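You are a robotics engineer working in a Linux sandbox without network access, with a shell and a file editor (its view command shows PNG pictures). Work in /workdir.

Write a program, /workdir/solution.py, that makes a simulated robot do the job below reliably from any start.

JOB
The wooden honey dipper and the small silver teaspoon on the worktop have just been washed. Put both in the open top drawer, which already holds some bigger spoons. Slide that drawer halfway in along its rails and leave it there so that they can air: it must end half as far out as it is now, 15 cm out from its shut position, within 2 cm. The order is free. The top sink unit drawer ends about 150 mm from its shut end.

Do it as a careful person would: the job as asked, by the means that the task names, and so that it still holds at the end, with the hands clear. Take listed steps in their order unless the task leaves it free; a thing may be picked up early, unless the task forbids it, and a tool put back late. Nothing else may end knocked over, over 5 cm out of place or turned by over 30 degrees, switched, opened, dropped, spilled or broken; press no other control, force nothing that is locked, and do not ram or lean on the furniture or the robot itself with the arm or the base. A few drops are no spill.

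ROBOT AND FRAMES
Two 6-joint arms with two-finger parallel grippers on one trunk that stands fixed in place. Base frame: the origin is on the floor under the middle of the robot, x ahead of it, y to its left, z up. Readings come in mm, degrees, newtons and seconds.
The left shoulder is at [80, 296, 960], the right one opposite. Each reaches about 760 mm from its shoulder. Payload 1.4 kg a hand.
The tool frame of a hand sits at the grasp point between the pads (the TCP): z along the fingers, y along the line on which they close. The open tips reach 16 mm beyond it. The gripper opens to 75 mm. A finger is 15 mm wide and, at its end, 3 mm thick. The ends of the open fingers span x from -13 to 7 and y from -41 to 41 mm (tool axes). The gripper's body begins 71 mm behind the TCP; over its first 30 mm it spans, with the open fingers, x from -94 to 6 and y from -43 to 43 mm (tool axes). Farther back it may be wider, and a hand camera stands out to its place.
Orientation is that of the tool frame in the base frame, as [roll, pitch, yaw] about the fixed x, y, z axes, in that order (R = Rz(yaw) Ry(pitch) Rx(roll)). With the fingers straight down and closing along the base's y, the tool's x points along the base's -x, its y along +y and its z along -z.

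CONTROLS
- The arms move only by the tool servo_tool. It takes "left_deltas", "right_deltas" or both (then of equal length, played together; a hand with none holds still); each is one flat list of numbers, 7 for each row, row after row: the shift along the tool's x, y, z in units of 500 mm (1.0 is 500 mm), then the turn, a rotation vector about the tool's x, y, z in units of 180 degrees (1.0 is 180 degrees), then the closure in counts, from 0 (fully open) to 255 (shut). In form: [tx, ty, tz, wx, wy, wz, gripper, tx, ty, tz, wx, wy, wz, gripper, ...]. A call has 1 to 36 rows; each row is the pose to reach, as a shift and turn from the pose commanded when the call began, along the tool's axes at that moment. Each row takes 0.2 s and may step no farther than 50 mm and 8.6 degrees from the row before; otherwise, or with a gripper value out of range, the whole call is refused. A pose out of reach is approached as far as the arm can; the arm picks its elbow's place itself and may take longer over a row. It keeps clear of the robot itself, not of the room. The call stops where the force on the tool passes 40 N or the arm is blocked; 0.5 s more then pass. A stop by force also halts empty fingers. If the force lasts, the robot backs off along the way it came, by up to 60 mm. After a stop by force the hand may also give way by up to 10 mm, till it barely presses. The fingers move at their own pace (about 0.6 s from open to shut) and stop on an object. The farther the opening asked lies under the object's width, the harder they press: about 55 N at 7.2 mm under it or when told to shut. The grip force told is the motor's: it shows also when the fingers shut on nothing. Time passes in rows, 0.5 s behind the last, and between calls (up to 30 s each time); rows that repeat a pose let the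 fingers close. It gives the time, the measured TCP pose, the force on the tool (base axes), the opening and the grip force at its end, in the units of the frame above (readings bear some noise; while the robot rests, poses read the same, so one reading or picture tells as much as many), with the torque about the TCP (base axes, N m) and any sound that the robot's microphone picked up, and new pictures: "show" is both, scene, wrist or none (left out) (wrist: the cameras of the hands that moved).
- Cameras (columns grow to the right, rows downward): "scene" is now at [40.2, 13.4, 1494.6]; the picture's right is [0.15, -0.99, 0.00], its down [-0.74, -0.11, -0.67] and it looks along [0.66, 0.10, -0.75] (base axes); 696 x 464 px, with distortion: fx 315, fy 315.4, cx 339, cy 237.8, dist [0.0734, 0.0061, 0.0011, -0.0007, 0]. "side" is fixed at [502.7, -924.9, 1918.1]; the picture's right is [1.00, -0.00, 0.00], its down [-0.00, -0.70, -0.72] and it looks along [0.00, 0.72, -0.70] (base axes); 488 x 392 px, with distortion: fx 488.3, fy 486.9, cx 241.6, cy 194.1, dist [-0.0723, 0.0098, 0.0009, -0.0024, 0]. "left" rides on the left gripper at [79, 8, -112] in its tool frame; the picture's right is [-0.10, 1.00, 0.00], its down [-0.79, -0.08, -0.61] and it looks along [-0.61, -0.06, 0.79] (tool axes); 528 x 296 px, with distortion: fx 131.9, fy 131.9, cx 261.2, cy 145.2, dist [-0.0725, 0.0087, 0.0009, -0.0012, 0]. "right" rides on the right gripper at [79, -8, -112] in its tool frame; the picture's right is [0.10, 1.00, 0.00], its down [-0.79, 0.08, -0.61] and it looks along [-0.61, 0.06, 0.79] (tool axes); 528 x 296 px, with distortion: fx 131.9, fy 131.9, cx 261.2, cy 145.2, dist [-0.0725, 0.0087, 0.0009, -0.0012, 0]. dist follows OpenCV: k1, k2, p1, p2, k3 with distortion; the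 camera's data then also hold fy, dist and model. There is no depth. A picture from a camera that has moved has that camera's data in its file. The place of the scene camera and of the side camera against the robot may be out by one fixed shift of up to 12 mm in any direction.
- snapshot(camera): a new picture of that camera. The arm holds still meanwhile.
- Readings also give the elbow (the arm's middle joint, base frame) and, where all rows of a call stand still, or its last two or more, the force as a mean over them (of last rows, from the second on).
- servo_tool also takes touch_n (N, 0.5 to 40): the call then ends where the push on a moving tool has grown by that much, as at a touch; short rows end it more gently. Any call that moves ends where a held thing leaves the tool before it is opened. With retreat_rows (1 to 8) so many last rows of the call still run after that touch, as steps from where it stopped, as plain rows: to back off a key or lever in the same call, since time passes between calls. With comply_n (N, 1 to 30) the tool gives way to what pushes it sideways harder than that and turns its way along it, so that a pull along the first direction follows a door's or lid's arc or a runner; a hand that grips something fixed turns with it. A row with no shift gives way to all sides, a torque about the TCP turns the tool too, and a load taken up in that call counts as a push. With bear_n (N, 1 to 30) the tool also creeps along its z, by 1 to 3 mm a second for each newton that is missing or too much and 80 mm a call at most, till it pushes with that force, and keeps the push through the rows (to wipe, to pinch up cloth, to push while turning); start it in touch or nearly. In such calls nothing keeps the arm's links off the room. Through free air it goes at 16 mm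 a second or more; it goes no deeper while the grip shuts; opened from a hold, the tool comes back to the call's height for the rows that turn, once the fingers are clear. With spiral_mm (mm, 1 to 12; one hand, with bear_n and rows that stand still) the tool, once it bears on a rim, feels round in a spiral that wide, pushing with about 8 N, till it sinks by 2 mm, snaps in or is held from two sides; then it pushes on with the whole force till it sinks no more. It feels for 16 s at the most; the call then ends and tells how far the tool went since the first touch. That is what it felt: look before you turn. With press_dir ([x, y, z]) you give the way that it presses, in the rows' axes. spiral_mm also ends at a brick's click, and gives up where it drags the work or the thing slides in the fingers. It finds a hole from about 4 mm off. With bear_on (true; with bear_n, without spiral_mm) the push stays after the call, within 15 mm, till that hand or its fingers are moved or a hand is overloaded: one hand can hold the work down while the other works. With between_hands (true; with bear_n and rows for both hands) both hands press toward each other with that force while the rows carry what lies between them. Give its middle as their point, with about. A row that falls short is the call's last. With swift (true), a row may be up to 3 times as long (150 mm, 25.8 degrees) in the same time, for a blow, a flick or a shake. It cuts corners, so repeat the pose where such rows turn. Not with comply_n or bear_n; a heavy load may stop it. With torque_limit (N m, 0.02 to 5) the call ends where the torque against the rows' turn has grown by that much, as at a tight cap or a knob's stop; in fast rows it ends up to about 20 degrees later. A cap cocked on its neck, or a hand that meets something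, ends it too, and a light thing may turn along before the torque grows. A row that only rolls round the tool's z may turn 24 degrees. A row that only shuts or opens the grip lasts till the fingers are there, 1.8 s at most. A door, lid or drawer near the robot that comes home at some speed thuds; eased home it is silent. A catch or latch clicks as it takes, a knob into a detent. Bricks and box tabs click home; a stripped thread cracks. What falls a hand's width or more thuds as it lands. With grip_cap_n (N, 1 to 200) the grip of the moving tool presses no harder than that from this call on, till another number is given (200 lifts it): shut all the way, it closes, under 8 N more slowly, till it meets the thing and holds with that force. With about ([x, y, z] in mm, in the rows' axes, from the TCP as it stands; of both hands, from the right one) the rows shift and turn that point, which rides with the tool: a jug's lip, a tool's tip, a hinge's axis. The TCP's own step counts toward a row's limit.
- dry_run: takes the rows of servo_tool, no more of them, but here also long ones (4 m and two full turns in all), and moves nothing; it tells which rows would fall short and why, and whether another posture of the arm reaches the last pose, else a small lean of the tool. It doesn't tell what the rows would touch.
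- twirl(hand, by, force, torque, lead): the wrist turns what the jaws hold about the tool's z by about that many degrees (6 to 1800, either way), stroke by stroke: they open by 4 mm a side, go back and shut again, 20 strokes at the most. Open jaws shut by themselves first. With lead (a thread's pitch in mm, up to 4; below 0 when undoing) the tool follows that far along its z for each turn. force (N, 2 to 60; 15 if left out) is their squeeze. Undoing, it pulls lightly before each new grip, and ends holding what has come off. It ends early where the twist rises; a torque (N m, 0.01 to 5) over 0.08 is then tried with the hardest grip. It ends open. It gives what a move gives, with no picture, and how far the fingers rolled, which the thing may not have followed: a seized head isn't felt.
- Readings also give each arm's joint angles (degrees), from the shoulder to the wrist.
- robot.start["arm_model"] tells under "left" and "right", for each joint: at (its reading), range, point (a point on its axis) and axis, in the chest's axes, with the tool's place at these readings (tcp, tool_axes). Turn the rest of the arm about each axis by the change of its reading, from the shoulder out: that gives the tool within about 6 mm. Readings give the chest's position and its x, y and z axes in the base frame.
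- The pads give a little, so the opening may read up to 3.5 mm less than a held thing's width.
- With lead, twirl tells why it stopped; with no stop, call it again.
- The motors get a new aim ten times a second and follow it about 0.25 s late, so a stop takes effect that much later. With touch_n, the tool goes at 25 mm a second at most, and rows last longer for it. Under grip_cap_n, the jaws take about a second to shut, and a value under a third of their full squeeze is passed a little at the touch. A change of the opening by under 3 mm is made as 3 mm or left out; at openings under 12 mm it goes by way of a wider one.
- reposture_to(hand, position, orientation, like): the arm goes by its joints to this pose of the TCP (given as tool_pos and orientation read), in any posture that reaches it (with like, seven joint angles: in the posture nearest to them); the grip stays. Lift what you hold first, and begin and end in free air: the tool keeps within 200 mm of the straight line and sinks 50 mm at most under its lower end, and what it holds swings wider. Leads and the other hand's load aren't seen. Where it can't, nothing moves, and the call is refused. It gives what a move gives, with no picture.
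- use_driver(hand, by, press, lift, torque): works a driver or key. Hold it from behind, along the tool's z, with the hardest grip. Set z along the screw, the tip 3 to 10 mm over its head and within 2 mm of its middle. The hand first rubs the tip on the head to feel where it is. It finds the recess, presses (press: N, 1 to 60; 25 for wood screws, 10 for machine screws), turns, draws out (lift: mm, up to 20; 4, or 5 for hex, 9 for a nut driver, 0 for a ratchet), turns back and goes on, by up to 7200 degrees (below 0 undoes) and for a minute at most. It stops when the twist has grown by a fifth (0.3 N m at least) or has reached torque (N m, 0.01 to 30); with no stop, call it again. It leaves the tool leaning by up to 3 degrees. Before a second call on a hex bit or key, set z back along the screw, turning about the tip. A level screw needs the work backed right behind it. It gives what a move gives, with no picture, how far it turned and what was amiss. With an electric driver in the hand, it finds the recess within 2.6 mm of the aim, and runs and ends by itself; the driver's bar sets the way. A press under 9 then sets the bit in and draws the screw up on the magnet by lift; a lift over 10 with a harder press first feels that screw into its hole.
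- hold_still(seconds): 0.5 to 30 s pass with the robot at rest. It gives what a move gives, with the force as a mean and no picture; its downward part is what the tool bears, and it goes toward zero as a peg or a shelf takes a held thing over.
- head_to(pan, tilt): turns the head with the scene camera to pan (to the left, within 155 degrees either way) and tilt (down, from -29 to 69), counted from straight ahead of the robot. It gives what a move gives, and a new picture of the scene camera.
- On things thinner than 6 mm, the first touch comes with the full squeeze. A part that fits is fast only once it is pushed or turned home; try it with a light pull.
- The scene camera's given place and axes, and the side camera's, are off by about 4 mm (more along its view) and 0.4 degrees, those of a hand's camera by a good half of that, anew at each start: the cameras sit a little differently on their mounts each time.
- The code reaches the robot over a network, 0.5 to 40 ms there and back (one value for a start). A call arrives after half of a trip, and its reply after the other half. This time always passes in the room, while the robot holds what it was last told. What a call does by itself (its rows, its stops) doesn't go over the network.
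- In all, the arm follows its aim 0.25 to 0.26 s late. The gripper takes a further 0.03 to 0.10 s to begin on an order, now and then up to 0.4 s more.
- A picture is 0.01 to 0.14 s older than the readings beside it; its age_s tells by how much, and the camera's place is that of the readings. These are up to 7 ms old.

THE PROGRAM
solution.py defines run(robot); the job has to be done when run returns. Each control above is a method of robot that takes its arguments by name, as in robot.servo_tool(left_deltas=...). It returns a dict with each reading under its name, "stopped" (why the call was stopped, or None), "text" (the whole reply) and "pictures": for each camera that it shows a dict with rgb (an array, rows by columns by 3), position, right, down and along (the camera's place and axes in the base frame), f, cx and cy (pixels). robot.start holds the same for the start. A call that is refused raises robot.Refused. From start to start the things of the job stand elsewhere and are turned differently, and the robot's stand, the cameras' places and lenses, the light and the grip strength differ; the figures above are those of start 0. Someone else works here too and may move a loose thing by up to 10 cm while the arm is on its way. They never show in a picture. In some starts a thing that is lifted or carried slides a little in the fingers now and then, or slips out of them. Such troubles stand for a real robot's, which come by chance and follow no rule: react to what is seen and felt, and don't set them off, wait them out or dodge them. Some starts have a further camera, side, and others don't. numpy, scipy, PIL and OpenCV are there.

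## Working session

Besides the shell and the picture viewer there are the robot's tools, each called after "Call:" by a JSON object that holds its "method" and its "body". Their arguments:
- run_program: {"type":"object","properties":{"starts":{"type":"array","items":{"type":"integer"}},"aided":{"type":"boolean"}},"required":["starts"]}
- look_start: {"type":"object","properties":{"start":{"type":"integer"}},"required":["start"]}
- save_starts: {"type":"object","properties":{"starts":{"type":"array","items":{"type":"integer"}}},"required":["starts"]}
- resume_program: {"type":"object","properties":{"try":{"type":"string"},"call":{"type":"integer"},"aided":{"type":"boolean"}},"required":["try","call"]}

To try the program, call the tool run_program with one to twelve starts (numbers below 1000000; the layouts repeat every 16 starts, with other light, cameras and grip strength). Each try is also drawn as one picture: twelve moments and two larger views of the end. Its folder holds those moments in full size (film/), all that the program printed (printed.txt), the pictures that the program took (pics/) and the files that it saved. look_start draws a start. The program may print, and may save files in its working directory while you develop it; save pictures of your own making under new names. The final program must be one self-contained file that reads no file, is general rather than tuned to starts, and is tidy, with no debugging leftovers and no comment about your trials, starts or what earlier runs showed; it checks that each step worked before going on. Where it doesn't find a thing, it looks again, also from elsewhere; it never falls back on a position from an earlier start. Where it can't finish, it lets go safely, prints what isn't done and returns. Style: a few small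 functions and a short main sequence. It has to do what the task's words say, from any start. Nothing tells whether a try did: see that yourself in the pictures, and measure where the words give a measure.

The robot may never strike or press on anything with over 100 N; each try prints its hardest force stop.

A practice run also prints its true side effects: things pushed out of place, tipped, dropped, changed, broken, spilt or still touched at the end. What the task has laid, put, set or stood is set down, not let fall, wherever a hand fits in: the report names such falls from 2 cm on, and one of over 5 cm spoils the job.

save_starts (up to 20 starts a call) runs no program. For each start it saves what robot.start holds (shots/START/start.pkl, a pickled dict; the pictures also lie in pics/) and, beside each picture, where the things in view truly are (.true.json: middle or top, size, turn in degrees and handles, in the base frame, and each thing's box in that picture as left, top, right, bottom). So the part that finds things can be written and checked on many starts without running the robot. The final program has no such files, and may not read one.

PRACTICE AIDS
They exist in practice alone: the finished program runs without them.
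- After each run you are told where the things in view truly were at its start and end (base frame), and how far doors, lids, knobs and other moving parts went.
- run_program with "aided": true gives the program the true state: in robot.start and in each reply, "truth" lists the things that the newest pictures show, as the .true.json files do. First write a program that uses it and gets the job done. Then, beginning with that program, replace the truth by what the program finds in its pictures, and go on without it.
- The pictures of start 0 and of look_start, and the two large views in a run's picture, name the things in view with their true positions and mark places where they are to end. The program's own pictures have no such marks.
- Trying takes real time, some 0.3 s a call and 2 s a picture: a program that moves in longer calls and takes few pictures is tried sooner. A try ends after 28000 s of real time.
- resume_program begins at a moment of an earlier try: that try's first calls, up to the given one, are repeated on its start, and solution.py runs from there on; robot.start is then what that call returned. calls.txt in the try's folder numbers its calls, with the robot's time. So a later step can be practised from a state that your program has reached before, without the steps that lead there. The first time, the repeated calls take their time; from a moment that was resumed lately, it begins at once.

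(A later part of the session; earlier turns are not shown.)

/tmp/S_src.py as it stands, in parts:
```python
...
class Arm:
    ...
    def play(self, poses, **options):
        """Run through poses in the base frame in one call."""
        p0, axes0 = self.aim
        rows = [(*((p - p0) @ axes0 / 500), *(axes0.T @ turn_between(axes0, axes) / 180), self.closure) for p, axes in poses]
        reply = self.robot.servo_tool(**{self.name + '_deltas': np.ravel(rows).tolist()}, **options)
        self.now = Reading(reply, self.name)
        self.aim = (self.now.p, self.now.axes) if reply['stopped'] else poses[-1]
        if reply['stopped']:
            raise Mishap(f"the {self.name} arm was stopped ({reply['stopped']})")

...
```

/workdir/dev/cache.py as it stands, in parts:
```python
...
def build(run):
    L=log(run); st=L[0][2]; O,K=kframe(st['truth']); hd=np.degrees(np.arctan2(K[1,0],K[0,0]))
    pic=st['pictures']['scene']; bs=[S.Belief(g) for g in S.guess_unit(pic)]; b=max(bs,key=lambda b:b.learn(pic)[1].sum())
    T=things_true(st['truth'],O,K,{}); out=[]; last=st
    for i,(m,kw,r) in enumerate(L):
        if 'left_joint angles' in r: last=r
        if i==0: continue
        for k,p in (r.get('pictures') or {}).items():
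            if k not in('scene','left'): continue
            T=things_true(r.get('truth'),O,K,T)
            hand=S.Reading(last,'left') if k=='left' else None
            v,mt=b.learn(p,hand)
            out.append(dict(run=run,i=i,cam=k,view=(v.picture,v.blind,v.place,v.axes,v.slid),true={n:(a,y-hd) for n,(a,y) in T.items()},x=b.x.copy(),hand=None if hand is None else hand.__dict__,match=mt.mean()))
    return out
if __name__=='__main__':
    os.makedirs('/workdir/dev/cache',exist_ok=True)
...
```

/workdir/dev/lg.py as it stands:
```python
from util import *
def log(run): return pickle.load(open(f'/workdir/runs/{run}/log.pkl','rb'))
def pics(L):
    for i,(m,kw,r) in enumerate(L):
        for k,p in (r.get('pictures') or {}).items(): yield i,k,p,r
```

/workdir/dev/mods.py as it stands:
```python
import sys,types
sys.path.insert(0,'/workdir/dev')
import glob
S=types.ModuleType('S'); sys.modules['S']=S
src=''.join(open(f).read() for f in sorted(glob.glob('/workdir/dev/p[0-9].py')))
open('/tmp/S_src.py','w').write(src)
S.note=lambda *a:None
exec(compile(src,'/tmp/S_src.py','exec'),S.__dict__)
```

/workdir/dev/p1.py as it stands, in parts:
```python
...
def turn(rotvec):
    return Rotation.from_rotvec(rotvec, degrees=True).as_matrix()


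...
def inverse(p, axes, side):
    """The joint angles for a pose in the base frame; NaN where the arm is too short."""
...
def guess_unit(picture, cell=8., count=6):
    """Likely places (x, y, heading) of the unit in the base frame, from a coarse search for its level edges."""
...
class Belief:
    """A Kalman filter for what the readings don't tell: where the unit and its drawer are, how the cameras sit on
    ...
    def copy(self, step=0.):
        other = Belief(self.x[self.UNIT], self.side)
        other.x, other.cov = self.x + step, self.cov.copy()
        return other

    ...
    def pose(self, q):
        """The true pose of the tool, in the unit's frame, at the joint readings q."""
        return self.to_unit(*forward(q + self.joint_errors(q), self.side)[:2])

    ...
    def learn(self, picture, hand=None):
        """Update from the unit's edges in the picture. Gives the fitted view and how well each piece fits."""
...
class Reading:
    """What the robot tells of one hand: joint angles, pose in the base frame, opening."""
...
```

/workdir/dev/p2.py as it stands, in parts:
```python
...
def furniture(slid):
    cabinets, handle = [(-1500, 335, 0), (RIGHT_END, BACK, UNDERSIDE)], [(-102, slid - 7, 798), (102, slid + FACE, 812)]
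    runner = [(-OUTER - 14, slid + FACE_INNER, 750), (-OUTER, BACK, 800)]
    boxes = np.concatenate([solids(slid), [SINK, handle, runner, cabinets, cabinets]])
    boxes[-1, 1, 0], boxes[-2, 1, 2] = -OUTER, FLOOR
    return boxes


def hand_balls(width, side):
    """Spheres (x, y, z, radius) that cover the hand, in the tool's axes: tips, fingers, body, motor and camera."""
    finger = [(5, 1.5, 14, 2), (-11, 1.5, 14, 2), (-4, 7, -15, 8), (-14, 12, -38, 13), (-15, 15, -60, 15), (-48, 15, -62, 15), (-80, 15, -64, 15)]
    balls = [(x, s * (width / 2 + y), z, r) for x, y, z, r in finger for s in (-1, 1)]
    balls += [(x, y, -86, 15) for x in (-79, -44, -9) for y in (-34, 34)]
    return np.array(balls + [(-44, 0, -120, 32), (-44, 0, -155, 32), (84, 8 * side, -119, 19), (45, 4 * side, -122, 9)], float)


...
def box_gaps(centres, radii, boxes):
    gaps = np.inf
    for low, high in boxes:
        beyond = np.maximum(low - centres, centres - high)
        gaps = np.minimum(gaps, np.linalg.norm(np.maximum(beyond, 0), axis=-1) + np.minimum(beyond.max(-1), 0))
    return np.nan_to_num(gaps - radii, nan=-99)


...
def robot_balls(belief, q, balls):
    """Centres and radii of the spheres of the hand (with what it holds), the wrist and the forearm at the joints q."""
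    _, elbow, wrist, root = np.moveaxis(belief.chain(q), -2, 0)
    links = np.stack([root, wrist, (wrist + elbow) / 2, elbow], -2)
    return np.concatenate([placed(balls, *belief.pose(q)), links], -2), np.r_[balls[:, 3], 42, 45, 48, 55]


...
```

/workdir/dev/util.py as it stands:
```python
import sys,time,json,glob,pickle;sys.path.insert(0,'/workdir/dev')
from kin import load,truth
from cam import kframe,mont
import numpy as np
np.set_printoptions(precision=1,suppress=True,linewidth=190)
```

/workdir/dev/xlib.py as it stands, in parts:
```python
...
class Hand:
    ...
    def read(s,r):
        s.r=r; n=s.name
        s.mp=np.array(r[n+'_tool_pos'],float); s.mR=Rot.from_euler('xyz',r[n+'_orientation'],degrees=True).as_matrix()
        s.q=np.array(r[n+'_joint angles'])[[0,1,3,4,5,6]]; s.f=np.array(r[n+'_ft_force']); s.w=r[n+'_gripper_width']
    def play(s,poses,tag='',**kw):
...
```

View /workdir/runs/007_start0/film.png

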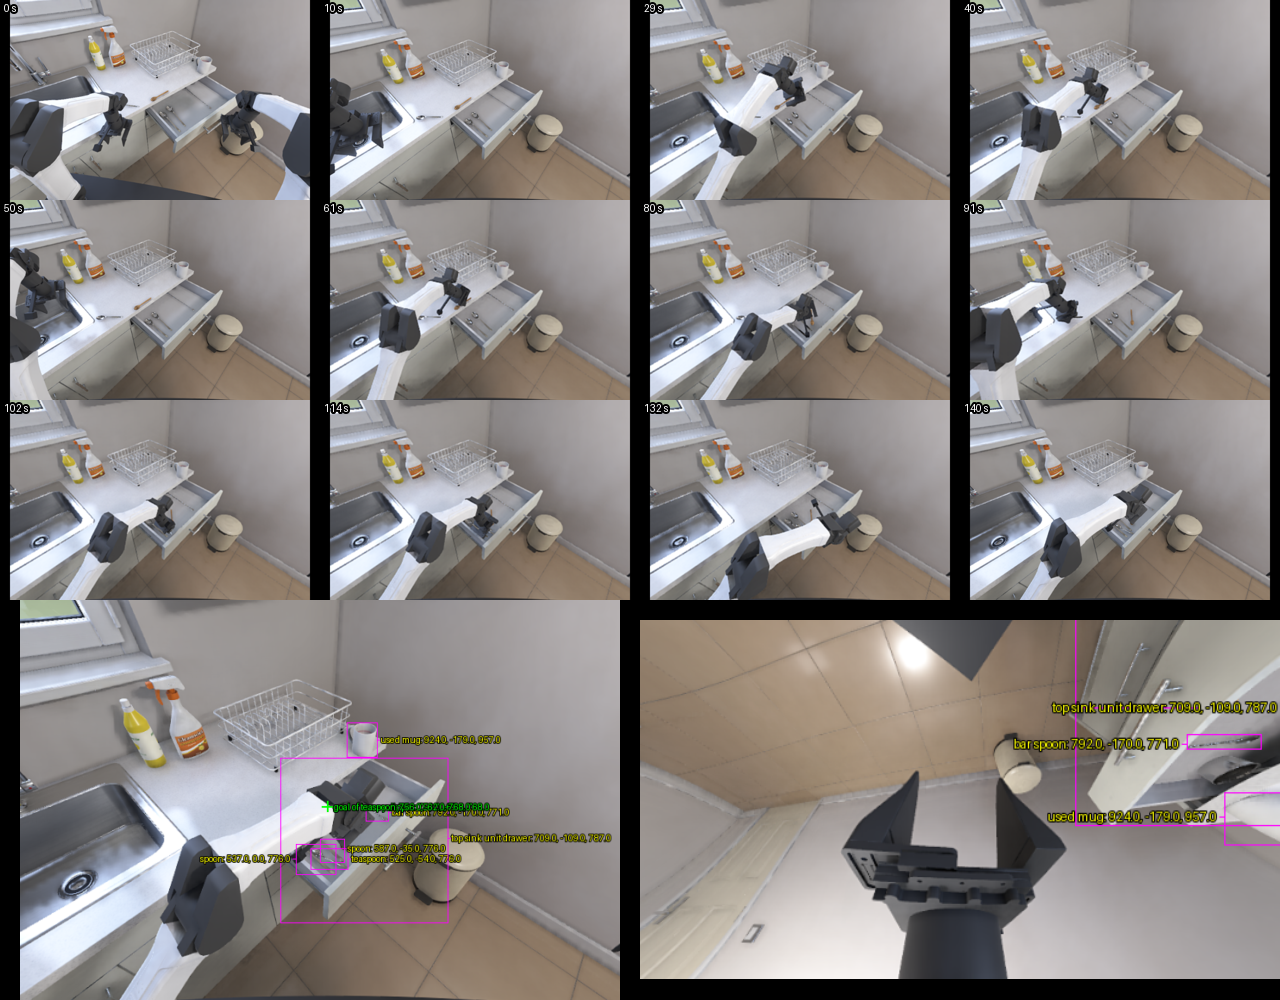

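```bash
cd /workdir/dev; cat > tr.py <<'E'
from lg import *
from mods import S
from cache import things_true
def replay(run):
    """belief after each call, by replaying the pictures"""
    L=log(run); st=L[0][2]
    pic=st['pictures']['scene']; bs=[S.Belief(g) for g in S.guess_unit(pic)]; b=max(bs,key=lambda b:b.learn(pic)[1].sum())
    last=st
    for i,(m,kw,r) in enumerate(L):
        if 'left_joint angles' in r: last=r
        if i:
            for k,p in (r.get('pictures') or {}).items():
                c=b.copy(); f=c.learn(p,S.Reading(last,'left') if k=='left' else None)[1]
                if f.mean()>.38: b=c
        yield i,m,kw,r,b
if __name__=='__main__':
    run,a,z=sys.argv[1],int(sys.argv[2]),int(sys.argv[3]); name=sys.argv[4] if len(sys.argv)>4 else 'left'
    for i,m,kw,r,b in replay(run):
        if a<=i<=z and m=='servo_tool':
            h=S.Reading(r,name); p,ax=b.pose(h.q); balls=S.hand_balls(h.width,1); c,rad=S.robot_balls(b,h.q,balls)
            g=S.box_gaps(c,rad,S.furniture(0))
            print(i,f"t={r['t']:.1f} rows={len(kw.get(name+'_deltas',[]))//7}",'q',h.q,'p',p,'F',np.array(r[name+'_ft_force']),'T',r[name+'_ft_torque'],'w',h.width,f'tips {g[:4].min():.1f} body {g[8:].min():.1f}',r['stopped'] or '')
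        if i>z: break
E
python3 tr.py 007_start0 12 22; python3 tr.py 007_start0 46 65; python3 -c "
from lg import *
L=log('007_start0'); print(L[20][2]['text']); print(np.array(L[20][1]['left_deltas']).reshape(-1,7)*[500,500,500,180,180,180,1])"
```

```text
12 t=32.2 rows=8 q [ 19.2  45.   46.4  48.1  75.4 -17. ] p [-227.4  299.9  979.4] F [ 3.  -0.4  0.3] T [0.06, 0.03, -0.02] w 75.0 tips 53.3 body 90.3 
14 t=34.2 rows=6 q [ 19.2  45.7  53.8  38.7  75.2 -17. ] p [-216.1  305.9  945.6] F [ 2.3 -0.2  3.2] T [0.01, 0.07, 0.02] w 35.9 tips 19.7 body 53.2 
15 t=35.1 rows=2 q [ 19.3  45.7  54.1  38.4  75.3 -16.7] p [-215.7  305.1  944.3] F [ 0.9 -0.6  2.1] T [0.06, 0.07, -0.02] w 35.9 tips 18.3 body 51.9 
16 t=36.7 rows=5 q [ 19.2  46.3  56.9  35.1  75.5 -16.7] p [-214.5  307.5  927. ] F [-7.4  2.1 -0.3] T [0.01, 0.01, 0.02] w 35.9 tips 1.1 body 35.0 
17 t=37.6 rows=2 q [ 19.4  46.8  56.   35.3  75.5 -16.6] p [-211.6  306.6  927.5] F [-7.2  2.6 -0.1] T [0.01, -0.02, -0.02] w 35.9 tips 1.6 body 35.1 
18 t=38.6 rows=2 q [ 19.2  47.   55.9  35.4  75.5 -16.7] p [-212.5  308.5  926. ] F [-9.5  3.4  0.6] T [0.02, -0.02, 0.06] w 35.9 tips 0.1 body 34.0 
19 t=40.1 rows=4 q [ 19.3  47.   55.9  35.2  75.8 -16.7] p [-211.8  308.7  926.3] F [-4.8  2.1  1.7] T [0.07, 0.18, 0.06] w 6.5 tips 0.3 body 34.1 
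20 t=41.5 rows=6 q [ 19.2  46.6  52.4  39.4  75.8 -16.7] p [-215.   308.2  944.2] F [ 1.8 -0.7  0. ] T [0.0, -0.02, 0.03] w 0.0 tips 18.3 body 52.7 stopped in row 5 (left hand): the force on the tool passed its limit at 40 N (the readings are from after the stop); the commanded pose is now the measured one
21 t=43.1 rows=4 q [ 19.2  46.6  52.6  39.4  75.8 -16.7] p [-215.6  307.8  942.9] F [ 4.5 -1.2  0.9] T [0.04, -0.01, -0.01] w 35.9 tips 17.0 body 51.8 
22 t=44.6 rows=5 q [ 19.2  45.4  46.5  47.9  75.7 -16.7] p [-226.9  301.7  976.5] F [-0.2 -0.3 -1.8] T [0.0, -0.03, 0.0] w 35.9 tips 50.3 body 87.9 
46 t=85.4 rows=18 q [  3.7  22.8  79.5  63.1  70.1 -78.4] p [-424.   340.9  963.8] F [ 6.3 -0.1 -0.2] T [0.02, -0.08, 0.09] w 75.0 tips 32.4 body 93.3 
48 t=87.5 rows=6 q [  3.7  24.1  85.6  54.9  70.2 -78.3] p [-418.2  347.2  928.9] F [-5.1 -0.3 -0.1] T [0.04, 0.04, 0.0] w 35.9 tips -0.4 body 60.2 
49 t=88.6 rows=3 q [  4.5  25.4  83.8  56.6  71.3 -78. ] p [-416.3  345.3  927.4] F [-4.6  0.3  1.7] T [-0.08, 0.02, -0.06] w 35.9 tips -1.6 body 59.6 
50 t=89.5 rows=2 q [  5.   25.4  83.8  56.6  72.3 -77.6] p [-416.1  344.4  927.2] F [-5.2  1.4  2. ] T [-0.06, 0.02, -0.05] w 35.9 tips -1.9 body 59.5 
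51 t=90.9 rows=4 q [  5.   25.5  83.9  56.3  72.3 -77.5] p [-415.5  344.9  926.1] F [ 0.1  1.  10.1] T [-0.02, 0.34, -0.13] w 36.1 tips -2.9 body 58.4 
52 t=91.8 rows=2 q [  5.   25.5  83.9  56.3  72.3 -77.5] p [-415.5  344.9  926.1] F [-2.2  1.7 10.1] T [0.06, 0.37, -0.09] w 36.1 tips -2.9 body 58.4 
53 t=92.8 rows=2 q [  4.9  25.5  83.9  56.3  72.1 -77.6] p [-415.6  345.   926.2] F [-3.3  1.4 10.1] T [0.06, 0.32, -0.03] w 36.1 tips -2.9 body 58.4 
54 t=94.3 rows=4 q [  5.1  25.7  84.   56.8  71.7 -77.2] p [-416.1  341.   924. ] F [-3.9  0.6  8.8] T [0.09, 0.29, 0.03] w 2.1 tips -3.0 body 58.6 
55 t=96.2 rows=7 q [  3.8  17.4  91.3  55.8  70.1 -77.7] p [-438.3  327.4  944.8] F [ 5.4 -0.5  0.8] T [0.04, -0.04, -0.01] w 2.1 tips 17.7 body 78.4 
56 t=101.7 rows=22 q [ 38.7  54.   60.3  45.4  75.8 -95. ] p [-189.9  144.4  828.7] F [-5.1  4.2 -0.9] T [-0.04, -0.01, 0.02] w 2.1 tips 44.9 body 21.4 
57 t=103.0 rows=4 q [ 38.7  58.6  57.7  44.   75.8 -95. ] p [-182.8  145.4  801.5] F [-5.4  4.7  0. ] T [-0.01, 0.07, 0.02] w 2.1 tips 17.7 body 13.3 
58 t=104.2 rows=3 q [ 38.5  60.6  56.2  45.   76.  -96.2] p [-184.4  147.6  789.9] F [0.4 0.3 0.2] T [0.0, 0.04, 0.01] w 2.1 tips 6.0 body 9.1 
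59 t=105.1 rows=2 q [ 38.5  60.6  56.2  45.   75.9 -96.3] p [-184.3  147.3  789.9] F [-4.2  3.2  0.9] T [-0.03, -0.01, 0.04] w 2.1 tips 6.0 body 9.2 
60 t=106.4 rows=4 q [ 38.4  62.4  54.2  44.3  75.8 -96.1] p [-176.9  149.   784.5] F [-7.1  4.5  2.8] T [0.03, 0.07, -0.01] w 2.1 tips 0.6 body 10.0 
61 t=107.4 rows=2 q [ 38.4  62.4  54.2  44.3  75.8 -96.1] p [-176.9  149.   784.5] F [-6.6  3.8  3.3] T [0.04, 0.08, -0.01] w 2.1 tips 0.6 body 10.0 
62 t=108.3 rows=2 q [ 38.4  62.5  54.2  44.3  75.8 -96.1] p [-177.2  149.   783.5] F [-6.4  4.3  2.8] T [0.11, 0.07, -0.01] w 2.1 tips -0.4 body 9.5 
63 t=109.9 rows=4 q [ 38.3  62.7  53.5  43.9  75.7 -96.5] p [-172.5  150.3  786. ] F [-6.2  4.2  3.1] T [0.06, -0.03, 0.06] w 17.8 tips -0.2 body 13.3 
64 t=112.2 rows=9 q [ 38.2  53.1  59.6  47.6  75.7 -96.4] p [-193.   148.5  838.6] F [ 4.7 -4.  -0.5] T [-0.03, 0.0, -0.01] w 18.1 tips 52.3 body 26.8 
65 t=113.9 rows=4 q [ 38.3  52.7  60.3  47.5  76.  -96.1] p [-195.3  148.2  838.4] F [ 4.9 -3.1 -0.1] T [0.02, -0.02, -0.04] w 75.0 tips 25.3 body 22.2 
t: 41.5
left_tool_pos: [607.5, 78.9, 956.2]
left_orientation: [178.8, 43.5, 138.2]
left_ft_force: [1.8, -0.7, 0.0]
left_ft_torque: [0.0, -0.02, 0.03]
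left_gripper_width: 0.0
left_finger_force: 0.2
left_joint angles: [19.2, 46.6, 0.0, 52.4, 39.4, 75.8, -16.7]
left_elbow: [260.0, 230.2, 1140.9]
right_tool_pos: [167.8, -487.9, 1035.2]
right_orientation: [-179.7, 9.8, 120.2]
right_ft_force: [-0.1, -0.1, -0.3]
right_ft_torque: [-0.05, -0.01, 0.02]
right_gripper_width: 75.0
right_finger_force: 0.0
right_joint angles: [-59.9, -10.1, 0.0, 100.2, 80.0, 90.3, -0.1]
right_elbow: [47.0, -277.1, 1219.9]
left joints allow a turn about the tool's z of: [100.0, -130.0]
chest position: [0.1, -0.1, 960.0]
chest axes: [[1.0, 0.0, 0.0], [0.0, 1.0, 0.0], [0.0, 0.0, 1.0]]
head pan, tilt: [0.1, 45.7]
stops so far: 1, the hardest at 40 N
stopped in row 5 (left hand): the force on the tool passed its limit at 40 N (the readings are from after the stop); the commanded pose is now the measured one
[[ -6.8  -0.3  -9.6  -0.1  -0.2   0.1 255. ]
 [-13.4  -0.7 -19.3  -0.2  -0.4   0.1 255. ]
 [-19.7  -1.3 -29.2  -0.4  -0.7   0.2 255. ]
 [-25.7  -2.  -39.3  -0.5  -0.9   0.3 255. ]
 [-31.5  -2.7 -49.5  -0.6  -1.1   0.4 255. ]
 [-31.5  -2.7 -49.5  -0.6  -1.1   0.4 255. ]]
```

```bash
cd /workdir/dev; cat > cmd.py.txt <<'E'
E
rm cmd.py.txt; cat > lagv.py <<'E'
from lg import *
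from mods import S
def cmds(run,name='left'):
    L=log(run); h=S.Reading(L[0][2],name); p,A=h.p,h.axes; side=1 if name=='left' else -1
    for i,(m,kw,r) in enumerate(L):
        if m=='servo_tool' and name+'_deltas' in kw:
            row=np.array(kw[name+'_deltas'])[-7:]; p=p+A@row[:3]*500; A=A@S.turn(row[3:6]*180); h=S.Reading(r,name)
            yield i,S.inverse(p,A,side),p,h,r
            if r['stopped']: p,A=h.p,h.axes
if __name__=='__main__':
    for i,q,p,h,r in cmds(sys.argv[1]):
        extra=[l for l in r['text'].split('\n') if not l.split(':')[0].startswith(('t','left','right','chest','head','stops so'))or l.startswith('the')]
        if int(sys.argv[2])<=i<=int(sys.argv[3]): print(i,'cmd',q,'err',h.q-q,h.p-p,extra)
E
python3 lagv.py 007_start0 1 70 | cut -c1-330
```

```text
1 cmd [11.   3.8 92.6 80.  89.6 11. ] err [-0.4  0.7  0.4 -0.4 -0.1 -0.3] [ 1.1  1.4 -4.9] []
4 cmd [-20. -10.  97.  80.  90.  -0.] err [ 0.2  0.4 -0.3  0.1  0.   0.1] [ 1.2 -0.5 -0.3] []
6 cmd [  37.1   20.6   91.3   35.9   84.3 -102.5] err [-0.2 -0.4  0.2  0.4  0.2  0.3] [-0.8  3.1  1.7] []
8 cmd [ 29.6  28.   73.1  50.3  82.1 103.8] err [ 0.3 -0.3 -0.1  0.   0.2 -0.3] [-1.5 -1.2  2.9] []
10 cmd [ 30.4  49.5  30.4  63.4  76.8 -53.3] err [-0.2 -0.4 -0.3 -0.1  0.4  0.3] [1.7 2.1 6.1] []
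12 cmd [ 19.1  44.1  47.1  47.3  75.  -16.8] err [ 0.1  0.9 -0.7  0.8  0.4 -0.2] [-0.3  0.7 -6.9] []
14 cmd [ 19.3  45.9  54.2  38.3  75.4 -16.7] err [-0.1 -0.2 -0.4  0.4 -0.2 -0.3] [0.1 0.4 3.7] []
15 cmd [ 19.3  46.   54.7  38.   75.6 -16.5] err [-0.  -0.3 -0.6  0.4 -0.3 -0.2] [0.2 0.  6.1] []
16 cmd [ 19.3  47.4  56.6  34.9  75.7 -16.5] err [-0.1 -1.1  0.3  0.2 -0.2 -0.2] [-0.9  0.7  8.4] []
17 cmd [ 19.4  48.1  55.8  35.1  75.6 -16.6] err [ 0.  -1.3  0.2  0.2 -0.1 -0. ] [-0.5  0.3 10.7] []
18 cmd [ 19.3  48.3  55.9  35.2  75.5 -16.7] err [-0.1 -1.3 -0.   0.2 -0.  -0. ] [ 0.3  0.5 13.1] []
19 cmd [ 19.3  48.3  55.9  35.2  75.5 -16.7] err [ 0.  -1.3 -0.   0.   0.3 -0. ] [ 1.   0.4 13.4] []
20 cmd [ 19.2  44.4  50.2  43.5  75.8 -16.8] err [-0.   2.2  2.2 -4.1  0.   0.1] [  7.9  -2.5 -27. ] ['stopped in row 5 (left hand): the force on the tool passed its limit at 40 N (the readings are from after the stop); the commanded pose is now the measured one']
21 cmd [ 19.2  46.6  52.4  39.4  75.8 -16.7] err [-0.   0.   0.2 -0.  -0.  -0. ] [-0.8 -0.2 -1.7] []
22 cmd [ 19.1  45.   45.   48.6  75.8 -16.8] err [ 0.1  0.4  1.5 -0.7 -0.1  0.1] [ -1.6   0.  -12.3] []
23 cmd [ 19.1  45.   45.   48.6  75.8 -16.8] err [ 0.1  0.3 -0.1  0.6  0.  -0. ] [-2.  -0.2 -3.4] []
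24 cmd [-20.  30.  49.  80.  90.   0.] err [ 0.2  1.  -0.9  0.7  0.2 -0.4] [ 1.  -0.1 -4. ] []
26 cmd [ 19.2  42.6  49.8  45.9  75.5 -16.6] err [ 0.1 -0.7 -0.3  1.   0.4  0.3] [-2.5  1.5  6.8] []
28 cmd [ 19.1  44.8  56.2  37.8  74.7 -17.9] err [ 0.2 -1.  -0.1  0.8  0.7  0.5] [-2.3  0.7  8.1] []
29 cmd [ 19.   45.7  56.3  37.   73.9 -18.4] err [ 0.1 -0.5 -0.   1.1  0.1  0.3] [-4.2 -0.4  2.8] []
30 cmd [ 19.   45.3  56.2  36.7  74.6 -18.2] err [ 0.2  0.   0.6  0.1 -0.2  0.2] [-3.4 -1.4 -4.2] []
31 cmd [ 19.   45.9  57.4  34.7  74.9 -18.1] err [ 0.2 -0.6 -0.2  1.  -0.1  0.1] [-3.3 -1.5  5.4] []
32 cmd [ 19.   46.6  58.3  33.8  74.8 -18. ] err [ 0.2 -1.   0.   0.6  0.  -0.1] [-2.7 -1.4  8.3] []
33 cmd [ 18.9  46.9  58.   34.3  74.7 -17.8] err [ 0.3 -1.2  0.1  0.3  0.1 -0. ] [-1.9 -1.9 10.8] []
34 cmd [ 18.9  46.9  58.   34.3  74.7 -17.8] err [ 0.2 -1.  -0.3  0.4  0.1 -0.1] [-0.3 -1.  10.6] []
35 cmd [ 19.   43.3  52.   43.   74.8 -18. ] err [ 0.1  0.9  0.4  0.3  0.  -0. ] [ -2.2  -0.3 -12. ] []
36 cmd [36.6 69.  40.8 21.8 98.1 42.4] err [-0.1 -1.5  1.1  0.6 -0.5 -0.3] [-2.5  2.   7.2] []
37 cmd [36.6 74.6 36.1 20.8 98.1 42.4] err [-0.1 -1.6  2.3 -0.1 -0.5 -0.3] [-3.5  2.1  3. ] []
38 cmd [36.7 76.3 33.9 21.  98.6 42.7] err [-0.  -1.9  2.7 -0.6 -0.1 -0.1] [-3.   2.   3.8] []
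39 cmd [36.6 80.4 29.6 21.6 98.2 42.5] err [ 0.1 -2.9  3.8 -1.8  0.2  0.1] [-0.3 -0.  12.2] []
40 cmd [36.6 81.  29.6 22.7 98.  42.3] err [ 0.1 -2.9  2.6 -2.2  0.3  0.2] [ 4.4 -4.4 22. ] []
41 cmd [36.5 81.  29.6 23.2 97.8 42.2] err [ 0.2 -2.4  1.6 -2.3  0.4  0.3] [ 6.5 -5.8 23.7] []
42 cmd [36.5 81.  29.6 23.2 97.8 42.2] err [ 0.2 -3.   2.2 -2.9  0.1  0.6] [ 6.9 -7.5 28.7] []
43 cmd [36.9 62.4 50.5 18.7 98.3 42.6] err [  0.1  -3.5  11.6 -10.6   0.2   0.3] [ -7.2   3.5 -13.3] []
44 cmd [36.9 62.4 50.5 18.7 98.3 42.6] err [  0.1  -3.6  11.6 -10.4   0.3   0.3] [ -7.6   4.  -13.3] []
46 cmd [  5.3  30.   63.1  74.4  71.8 -77.9] err [ -1.6  -7.2  16.4 -11.3  -1.7  -0.5] [-15.5   8.5 -22.9] []
48 cmd [  4.9  30.5  72.4  64.7  71.9 -77.8] err [-1.2 -6.4 13.2 -9.8 -1.7 -0.5] [-14.3   5.1 -13.8] []
49 cmd [  6.1  33.   69.9  67.2  73.5 -77.3] err [ -1.6  -7.6  13.9 -10.6  -2.2  -0.7] [-12.6   6.7  -7.8] []
50 cmd [  6.5  33.   69.9  67.2  74.1 -77.1] err [ -1.5  -7.6  13.9 -10.6  -1.8  -0.5] [-12.2   7.3  -7.5] []
51 cmd [  6.4  34.1  72.   64.   73.7 -77.3] err [-1.4 -8.6 11.9 -7.7 -1.4 -0.2] [-16.    8.3   8.2] []
52 cmd [  6.3  34.1  72.   64.   73.2 -77.6] err [-1.3 -8.6 11.9 -7.7 -0.9  0.1] [-16.2   8.9   8.2] []
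53 cmd [  6.2  34.1  72.   64.   72.8 -77.9] err [-1.3 -8.6 11.9 -7.7 -0.7  0.3] [-16.3   9.5   8. ] []
54 cmd [  6.2  34.1  72.   64.   72.8 -77.9] err [-1.1 -8.4 12.  -7.2 -1.1  0.7] [-19.3   6.8   6.1] []
55 cmd [  5.   22.7  78.1  65.7  71.7 -77.3] err [-1.2 -5.3 13.2 -9.9 -1.6 -0.4] [-13.6   5.3 -23.7] []
56 cmd [ 38.4  61.1  44.4  57.6  75.8 -96.1] err [  0.3  -7.1  15.9 -12.2   0.    1.1] [-8.5  2.9 -5.7] []
57 cmd [ 38.4  65.1  43.2  54.7  75.8 -96.1] err [  0.3  -6.5  14.5 -10.7   0.    1.1] [-9.1  2.9 -5.3] []
58 cmd [ 38.   67.6  40.7  57.2  75.8 -97.2] err [  0.5  -7.   15.5 -12.2   0.2   1. ] [-6.8 -0.5 -2.9] []
59 cmd [ 37.9  67.6  40.7  57.2  75.6 -97.2] err [  0.6  -7.   15.5 -12.2   0.3   0.9] [-7.1 -0.9 -3.1] []
60 cmd [ 37.7  70.2  39.4  55.9  75.5 -97. ] err [  0.7  -7.8  14.8 -11.6   0.3   0.9] [-4.3 -4.1  8.6] []
61 cmd [ 37.7  70.2  39.4  55.9  75.5 -97. ] err [  0.7  -7.8  14.8 -11.6   0.3   0.9] [-4.6 -4.5  8.6] []
62 cmd [ 37.6  70.2  39.4  55.9  75.5 -97. ] err [  0.8  -7.7  14.8 -11.6   0.3   0.9] [-4.8 -4.8  8.6] []
63 cmd [ 37.6  70.2  39.4  55.9  75.5 -97. ] err [  0.7  -7.5  14.1 -12.    0.2   0.5] [-1.2 -7.4 11.2] []
64 cmd [ 37.8  59.1  43.9  60.2  75.7 -96.7] err [  0.4  -6.   15.7 -12.6   0.    0.3] [ -8.    0.7 -15. ] []
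65 cmd [ 37.8  59.1  43.9  60.2  75.7 -96.7] err [  0.5  -6.4  16.4 -12.7   0.3   0.6] [ -9.7   2.9 -15.8] []
67 cmd [-20.  30.  49.  80.  90.  -0.] err [ -3.2  -8.5  20.8 -12.9  -3.6  -2. ] [-19.6   8.4 -33.5] []
69 cmd [-0.7 38.6 41.6 72.  80.6 58.3] err [ -2.  -12.   23.8 -14.4  -1.9  -0.7] [-20.4  11.8 -13.4] []
```

```bash
cd /workdir/dev; python3 -c "
from lg import *
L=log('007_start0')
for i in (41,42,43): print(i,[l for l in L[i][2]['text'].split('\n') if not l.startswith(('right','chest','head'))])
print(L[42][2].keys())"; python3 lagv.py 007_start3 14 52 | cut -c1-130; python3 lagv.py 007_start8 14 52 | cut -c1-130|awk 'NR%2==0'
```

```text
41 ['t: 74.6', 'left_tool_pos: [612.2, -117.8, 802.9]', 'left_orientation: [-145.5, 38.4, -158.0]', 'left_ft_force: [5.4, -4.5, 3.3]', 'left_ft_torque: [0.13, 0.07, 0.02]', 'left_gripper_width: 6.5', 'left_finger_force: 55.1', 'left_joint angles: [36.7, 78.6, 0.0, 31.2, 20.9, 98.2, 42.5]', 'left_elbow: [283.9, 134.1, 1011.9]', "left joints allow a turn about the tool's z of: [20.0, -70.0]", 'stops so far: 1, the hardest at 40 N']
42 ['t: 76.0', 'left_tool_pos: [612.6, -119.5, 807.9]', 'left_orientation: [-144.5, 38.4, -157.4]', 'left_ft_force: [-6.7, 5.8, 0.6]', 'left_mean force: [-7.35, 5.21, 0.68]', 'left_ft_torque: [-0.11, -0.03, -0.02]', 'left_gripper_width: 22.5', 'left_finger_force: 0.2', 'left_joint angles: [36.7, 78.0, 0.0, 31.8, 20.3, 97.9, 42.8]', 'left_elbow: [283.1, 133.9, 1015.0]', 'left hand out of reach, approached as far as the arm can: row 1 (row 1: the arm is stretched; short by 0.0 mm and 4.0 degrees)', "left joints allow a turn about the tool's z of: [10.0, -70.0]", 'stops so far: 1, the hardest at 40 N']
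43 ['t: 78.5', 'left_tool_pos: [580.0, -98.8, 843.8]', 'left_orientation: [-143.6, 39.3, -156.7]', 'left_ft_force: [6.9, -5.3, -2.0]', 'left_ft_torque: [-0.06, -0.01, -0.03]', 'left_gripper_width: 22.5', 'left_finger_force: 0.1', 'left_joint angles: [37.0, 58.9, 0.0, 62.1, 8.1, 98.5, 42.9]', 'left_elbow: [256.1, 151.8, 1096.0]', "left joints allow a turn about the tool's z of: [160.0, -70.0]", 'stops so far: 1, the hardest at 40 N']
dict_keys(['stopped', 'text', 't', 'left_tool_pos', 'left_orientation', 'left_ft_force', 'left_mean force', 'left_ft_torque', 'left_gripper_width', 'left_finger_force', 'left_joint angles', 'left_elbow', 'left hand out of reach, approached as far as the arm can', 'right_tool_pos', 'right_orientation', 'right_ft_force', 'right_mean force', 'right_ft_torque', 'right_gripper_width', 'right_finger_force', 'right_joint angles', 'right_elbow', "left joints allow a turn about the tool's z of", 'chest position', 'chest axes', 'head pan, tilt', 'stops so far', 'truth', 'pictures'])
14 cmd [  6.2  28.5  70.7  42.3  78.9 -12.2] err [ 0.  -1.   1.2  0.2  0.3 -0.5] [-5.4  1.7  0.7] []
16 cmd [  6.2  31.3  76.7  33.6  79.1 -12.3] err [ 0.1 -0.8 -0.1  0.1  0.1 -0.3] [-0.1 -0.4  7.2] []
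17 cmd [  6.1  32.   76.8  33.5  79.  -12. ] err [ 0.1 -0.8  0.  -0.   0.2 -0.2] [-0.1 -0.8  6.4] []
18 cmd [  6.1  33.5  78.4  30.5  78.9 -12. ] err [ 0.  -0.9 -0.4  0.4  0.3 -0.2] [0.5 0.4 9. ] []
19 cmd [  6.2  33.6  78.8  30.1  78.8 -12.1] err [ 0.1 -1.  -0.6  0.6  0.4 -0.1] [ 0.6 -0.2 10.9] []
20 cmd [  6.2  33.6  78.8  30.1  78.8 -12.1] err [ 0.  -1.1 -0.5  0.3  0.4  0. ] [ 1.6  0.5 11.4] []
21 cmd [  6.2  29.1  73.3  38.8  79.2 -12.1] err [ 0.   0.9  0.7 -0.4  0.   0. ] [ -0.7   0.1 -11.2] []
22 cmd [ 33.   61.9  47.1  47.7  55.9 -70.1] err [ 0.1 -0.3 -0.1 -0.2  0.5  0.1] [ 1.8 -0.5  3.9] []
23 cmd [ 33.1  66.2  45.4  45.   56.  -70. ] err [ 0.1 -0.7  0.6  0.3  0.4  0. ] [-0.8  1.1  3.7] []
24 cmd [ 33.   66.9  44.8  44.8  55.5 -70. ] err [ 0.1 -1.   0.9  0.   0.7  0.1] [-0.7  1.2  4.4] []
25 cmd [ 33.1  70.   43.   43.8  55.3 -70.1] err [ 0.  -1.5  1.1 -0.5  0.5 -0. ] [2.  0.3 9.1] []
26 cmd [ 33.1  70.5  42.8  44.3  55.5 -69.9] err [-0.  -1.2 -0.2  0.   0.1 -0.2] [ 4.  -2.2 12.6] []
27 cmd [ 33.1  70.2  44.1  43.8  55.8 -69.8] err [ 0.1 -1.3 -0.7 -0.2 -0.2 -0.1] [ 5.7 -4.8 16.4] []
28 cmd [ 33.1  70.2  44.1  43.8  55.8 -69.8] err [-0.  -1.3 -0.7 -1.3 -0.2 -0.5] [10.1 -6.3 18.2] []
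29 cmd [ 31.9  59.5  47.9  49.8  55.6 -71.3] err [ 0.3  0.4  1.  -1.1 -0.1  0.3] [-2.2 -1.7 -7.8] []
30 cmd [ 31.9  59.5  47.9  49.8  55.6 -71.3] err [ 0.2  0.3  1.2 -0.5 -0.1 -0. ] [-4.   0.  -8.5] []
32 cmd [ 1.5  8.2 94.4 51.5 99.4 27.4] err [ 0.3  0.7 -0.5 -0.1 -0.2 -0.3] [ 2.4 -3.  -1.8] []
34 cmd [  0.8  11.2 100.8  42.2  99.6  27.8] err [ 0.3 -0.5 -0.7  0.7 -0.1 -0. ] [ 0.7 -2.1  6.8] []
35 cmd [  0.6  11.8 101.5  41.4  99.7  27.8] err [ 0.3 -0.6 -0.5  0.6 -0.2 -0.1] [ 0.6 -2.3  6.4] []
36 cmd [  0.5  13.3 103.4  38.   99.7  27.9] err [ 0.3 -0.8 -0.7  0.8 -0.2 -0.2] [ 1.1 -2.4  8.4] []
37 cmd [  0.5  13.5 103.6  37.8  99.8  28. ] err [ 0.2 -1.  -0.9  1.  -0.3 -0.3] [ 1.2 -2.3 10.5] []
38 cmd [  0.6  13.8 103.8  37.6  99.9  28.1] err [ 0.2 -1.3 -1.   1.1 -0.3 -0.3] [ 1.4 -2.  12.7] []
39 cmd [  0.6  13.8 103.8  37.6  99.9  28.1] err [ 0.1 -1.4 -0.8  1.   0.1 -0.4] [ 0.9  0.5 12.5] []
40 cmd [  0.8   8.8  97.1  48.2 100.   27.8] err [ 0.2  0.7  0.7 -0.2  0.1  0.1] [-2.2 -1.3 -8.3] []
41 cmd [ 37.5  65.7  41.8  35.8  79.8 -56.6] err [-0.2 -0.8  1.  -0.7  0.2  0.5] [1.7 2.6 3.1] []
42 cmd [ 37.5  70.5  39.   33.9  79.8 -56.6] err [-0.2 -0.5  0.6 -0.1  0.2  0.4] [0.6 3.2 0.9] []
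43 cmd [ 37.6  70.9  38.3  34.   79.5 -57. ] err [-0.2  0.6 -0.5  0.3  0.5  0.2] [ 1.5  3.5 -4. ] []
44 cmd [ 37.7  69.9  39.5  33.6  79.3 -56.8] err [-0.1  1.5 -1.2  0.6  0.7  0.1] [  0.5   3.5 -10.4] []
45 cmd [ 37.6  72.1  37.7  32.6  79.1 -56.7] err [-0.1 -0.3 -0.6  0.5  0.4  0. ] [2.3 0.5 6.5] []
46 cmd [ 37.5  73.9  37.1  32.6  79.3 -56.6] err [-0.1 -0.7 -0.1  0.1  0.2 -0.2] [2.9 0.2 7.8] []
47 cmd [ 37.6  74.3  36.6  33.1  79.6 -56.5] err [-0.1 -1.2  0.9 -1.2 -0.2 -0.3] [ 4.1 -1.9 10.3] []
48 cmd [ 37.6  74.3  36.6  33.1  79.6 -56.5] err [-0.1 -1.1  0.5 -2.4  0.5 -0.5] [ 9.5 -4.1 14. ] []
49 cmd [ 37.2  60.7  47.7  35.   79.6 -56.8] err [ 0.1  0.9 -0.  -0.3  0.1 -0.3] [-0.2  0.4 -8.7] []
50 cmd [ 37.2  60.7  47.7  35.   79.6 -56.8] err [ 0.1  0.6  0.5 -0.1  0.2 -0.2] [-2.   1.5 -9.4] []
52 cmd [-70.  30.  49.  80.  90.  -0.] err [ 0.  -1.2  1.9 -1.1  0.3 -0.3] [-1.7 -1.4  0.1] []
15 cmd [-61.2   1.9 111.7  60.3  84.7 -34.5] err [ 0.1 -0.4 -0.5  0.4  0.2 -0.3] [0.2 1.3 3.6] []
17 cmd [-61.3   4.1 114.5  55.5  84.4 -34.6] err [ 0.2 -1.5 -1.6  2.4  0.5  0.1] [-1.  -0.2 13.7] []
19 cmd [-61.3   4.6 115.1  54.6  84.3 -34.8] err [ 0.2 -1.9 -2.3  3.   0.8  0.1] [-1.   1.2 18.4] []
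21 cmd [-11.4  36.8  90.9  41.9  93.   48.2] err [-0.2 -0.3 -0.1  0.3 -0.2 -0.3] [0.1 0.6 2.9] []
23 cmd [-11.3  41.4  91.   37.1  93.2  48.6] err [-0.2 -0.4 -0.3  0.7 -0.4 -0.7] [-0.7  1.1  3.7] []
25 cmd [-11.1  44.6  90.3  35.2  93.4  48.8] err [-0.2 -1.1 -0.   0.5 -0.1 -0.4] [0.9 1.7 7.8] []
27 cmd [-11.1  44.7  90.6  34.9  93.1  48.7] err [ 0.  -1.3 -0.4 -0.2 -0.5  0. ] [ 7.2  0.2 10.8] []
29 cmd [-11.3  34.3  90.2  45.1  93.   48.3] err [-0.1  0.7  0.2 -0.2 -0.2 -0. ] [-1.9 -0.4 -5.5] []
33 cmd [-72.8  20.   92.4  64.3 100.2 -92.3] err [ 0.3 -0.4 -0.6  0.4  0.4  0.4] [1.5 0.8 5.1] []
35 cmd [-73.1  21.9  94.3  60.9  99.9 -92.6] err [ 0.3 -1.4 -0.7  1.4  0.2 -0.1] [ 1.3 -1.  12.4] []
37 cmd [-73.3  23.8  95.6  58.4  99.8 -92.6] err [ 0.6 -3.1 -2.   3.6  0.7  0.3] [ 1.  -2.5 28.7] []
39 cmd [-72.2  17.3  88.2  73.7 101.  -91.5] err [ 0.   1.1  0.2 -0.2 -0.2  0. ] [ 1.3 -0.2 -7.3] []
41 cmd [  0.2  32.2 109.5  40.3 100.3 -90.6] err [ 0.3 -0.6 -0.1 -0.  -0.5 -0. ] [ 2.5 -3.3  2.7] []
43 cmd [ -0.1  35.6 109.4  37.6 100.8 -90.7] err [ 0.2 -0.7  0.1  0.1 -0.5  0.1] [ 1.3 -2.7  3.3] []
45 cmd [  1.   25.2 107.5  49.4 100.3 -89.8] err [-0.2  0.8  0.2 -0.1  0.1 -0.3] [-2.6  1.2 -5.3] []
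48 cmd [-140.   30.   49.   80.   90.   -0.] err [ 0.1 -1.1  1.1 -0.7  0.3 -0.4] [ 1.1 -1.1  2.9] []
```

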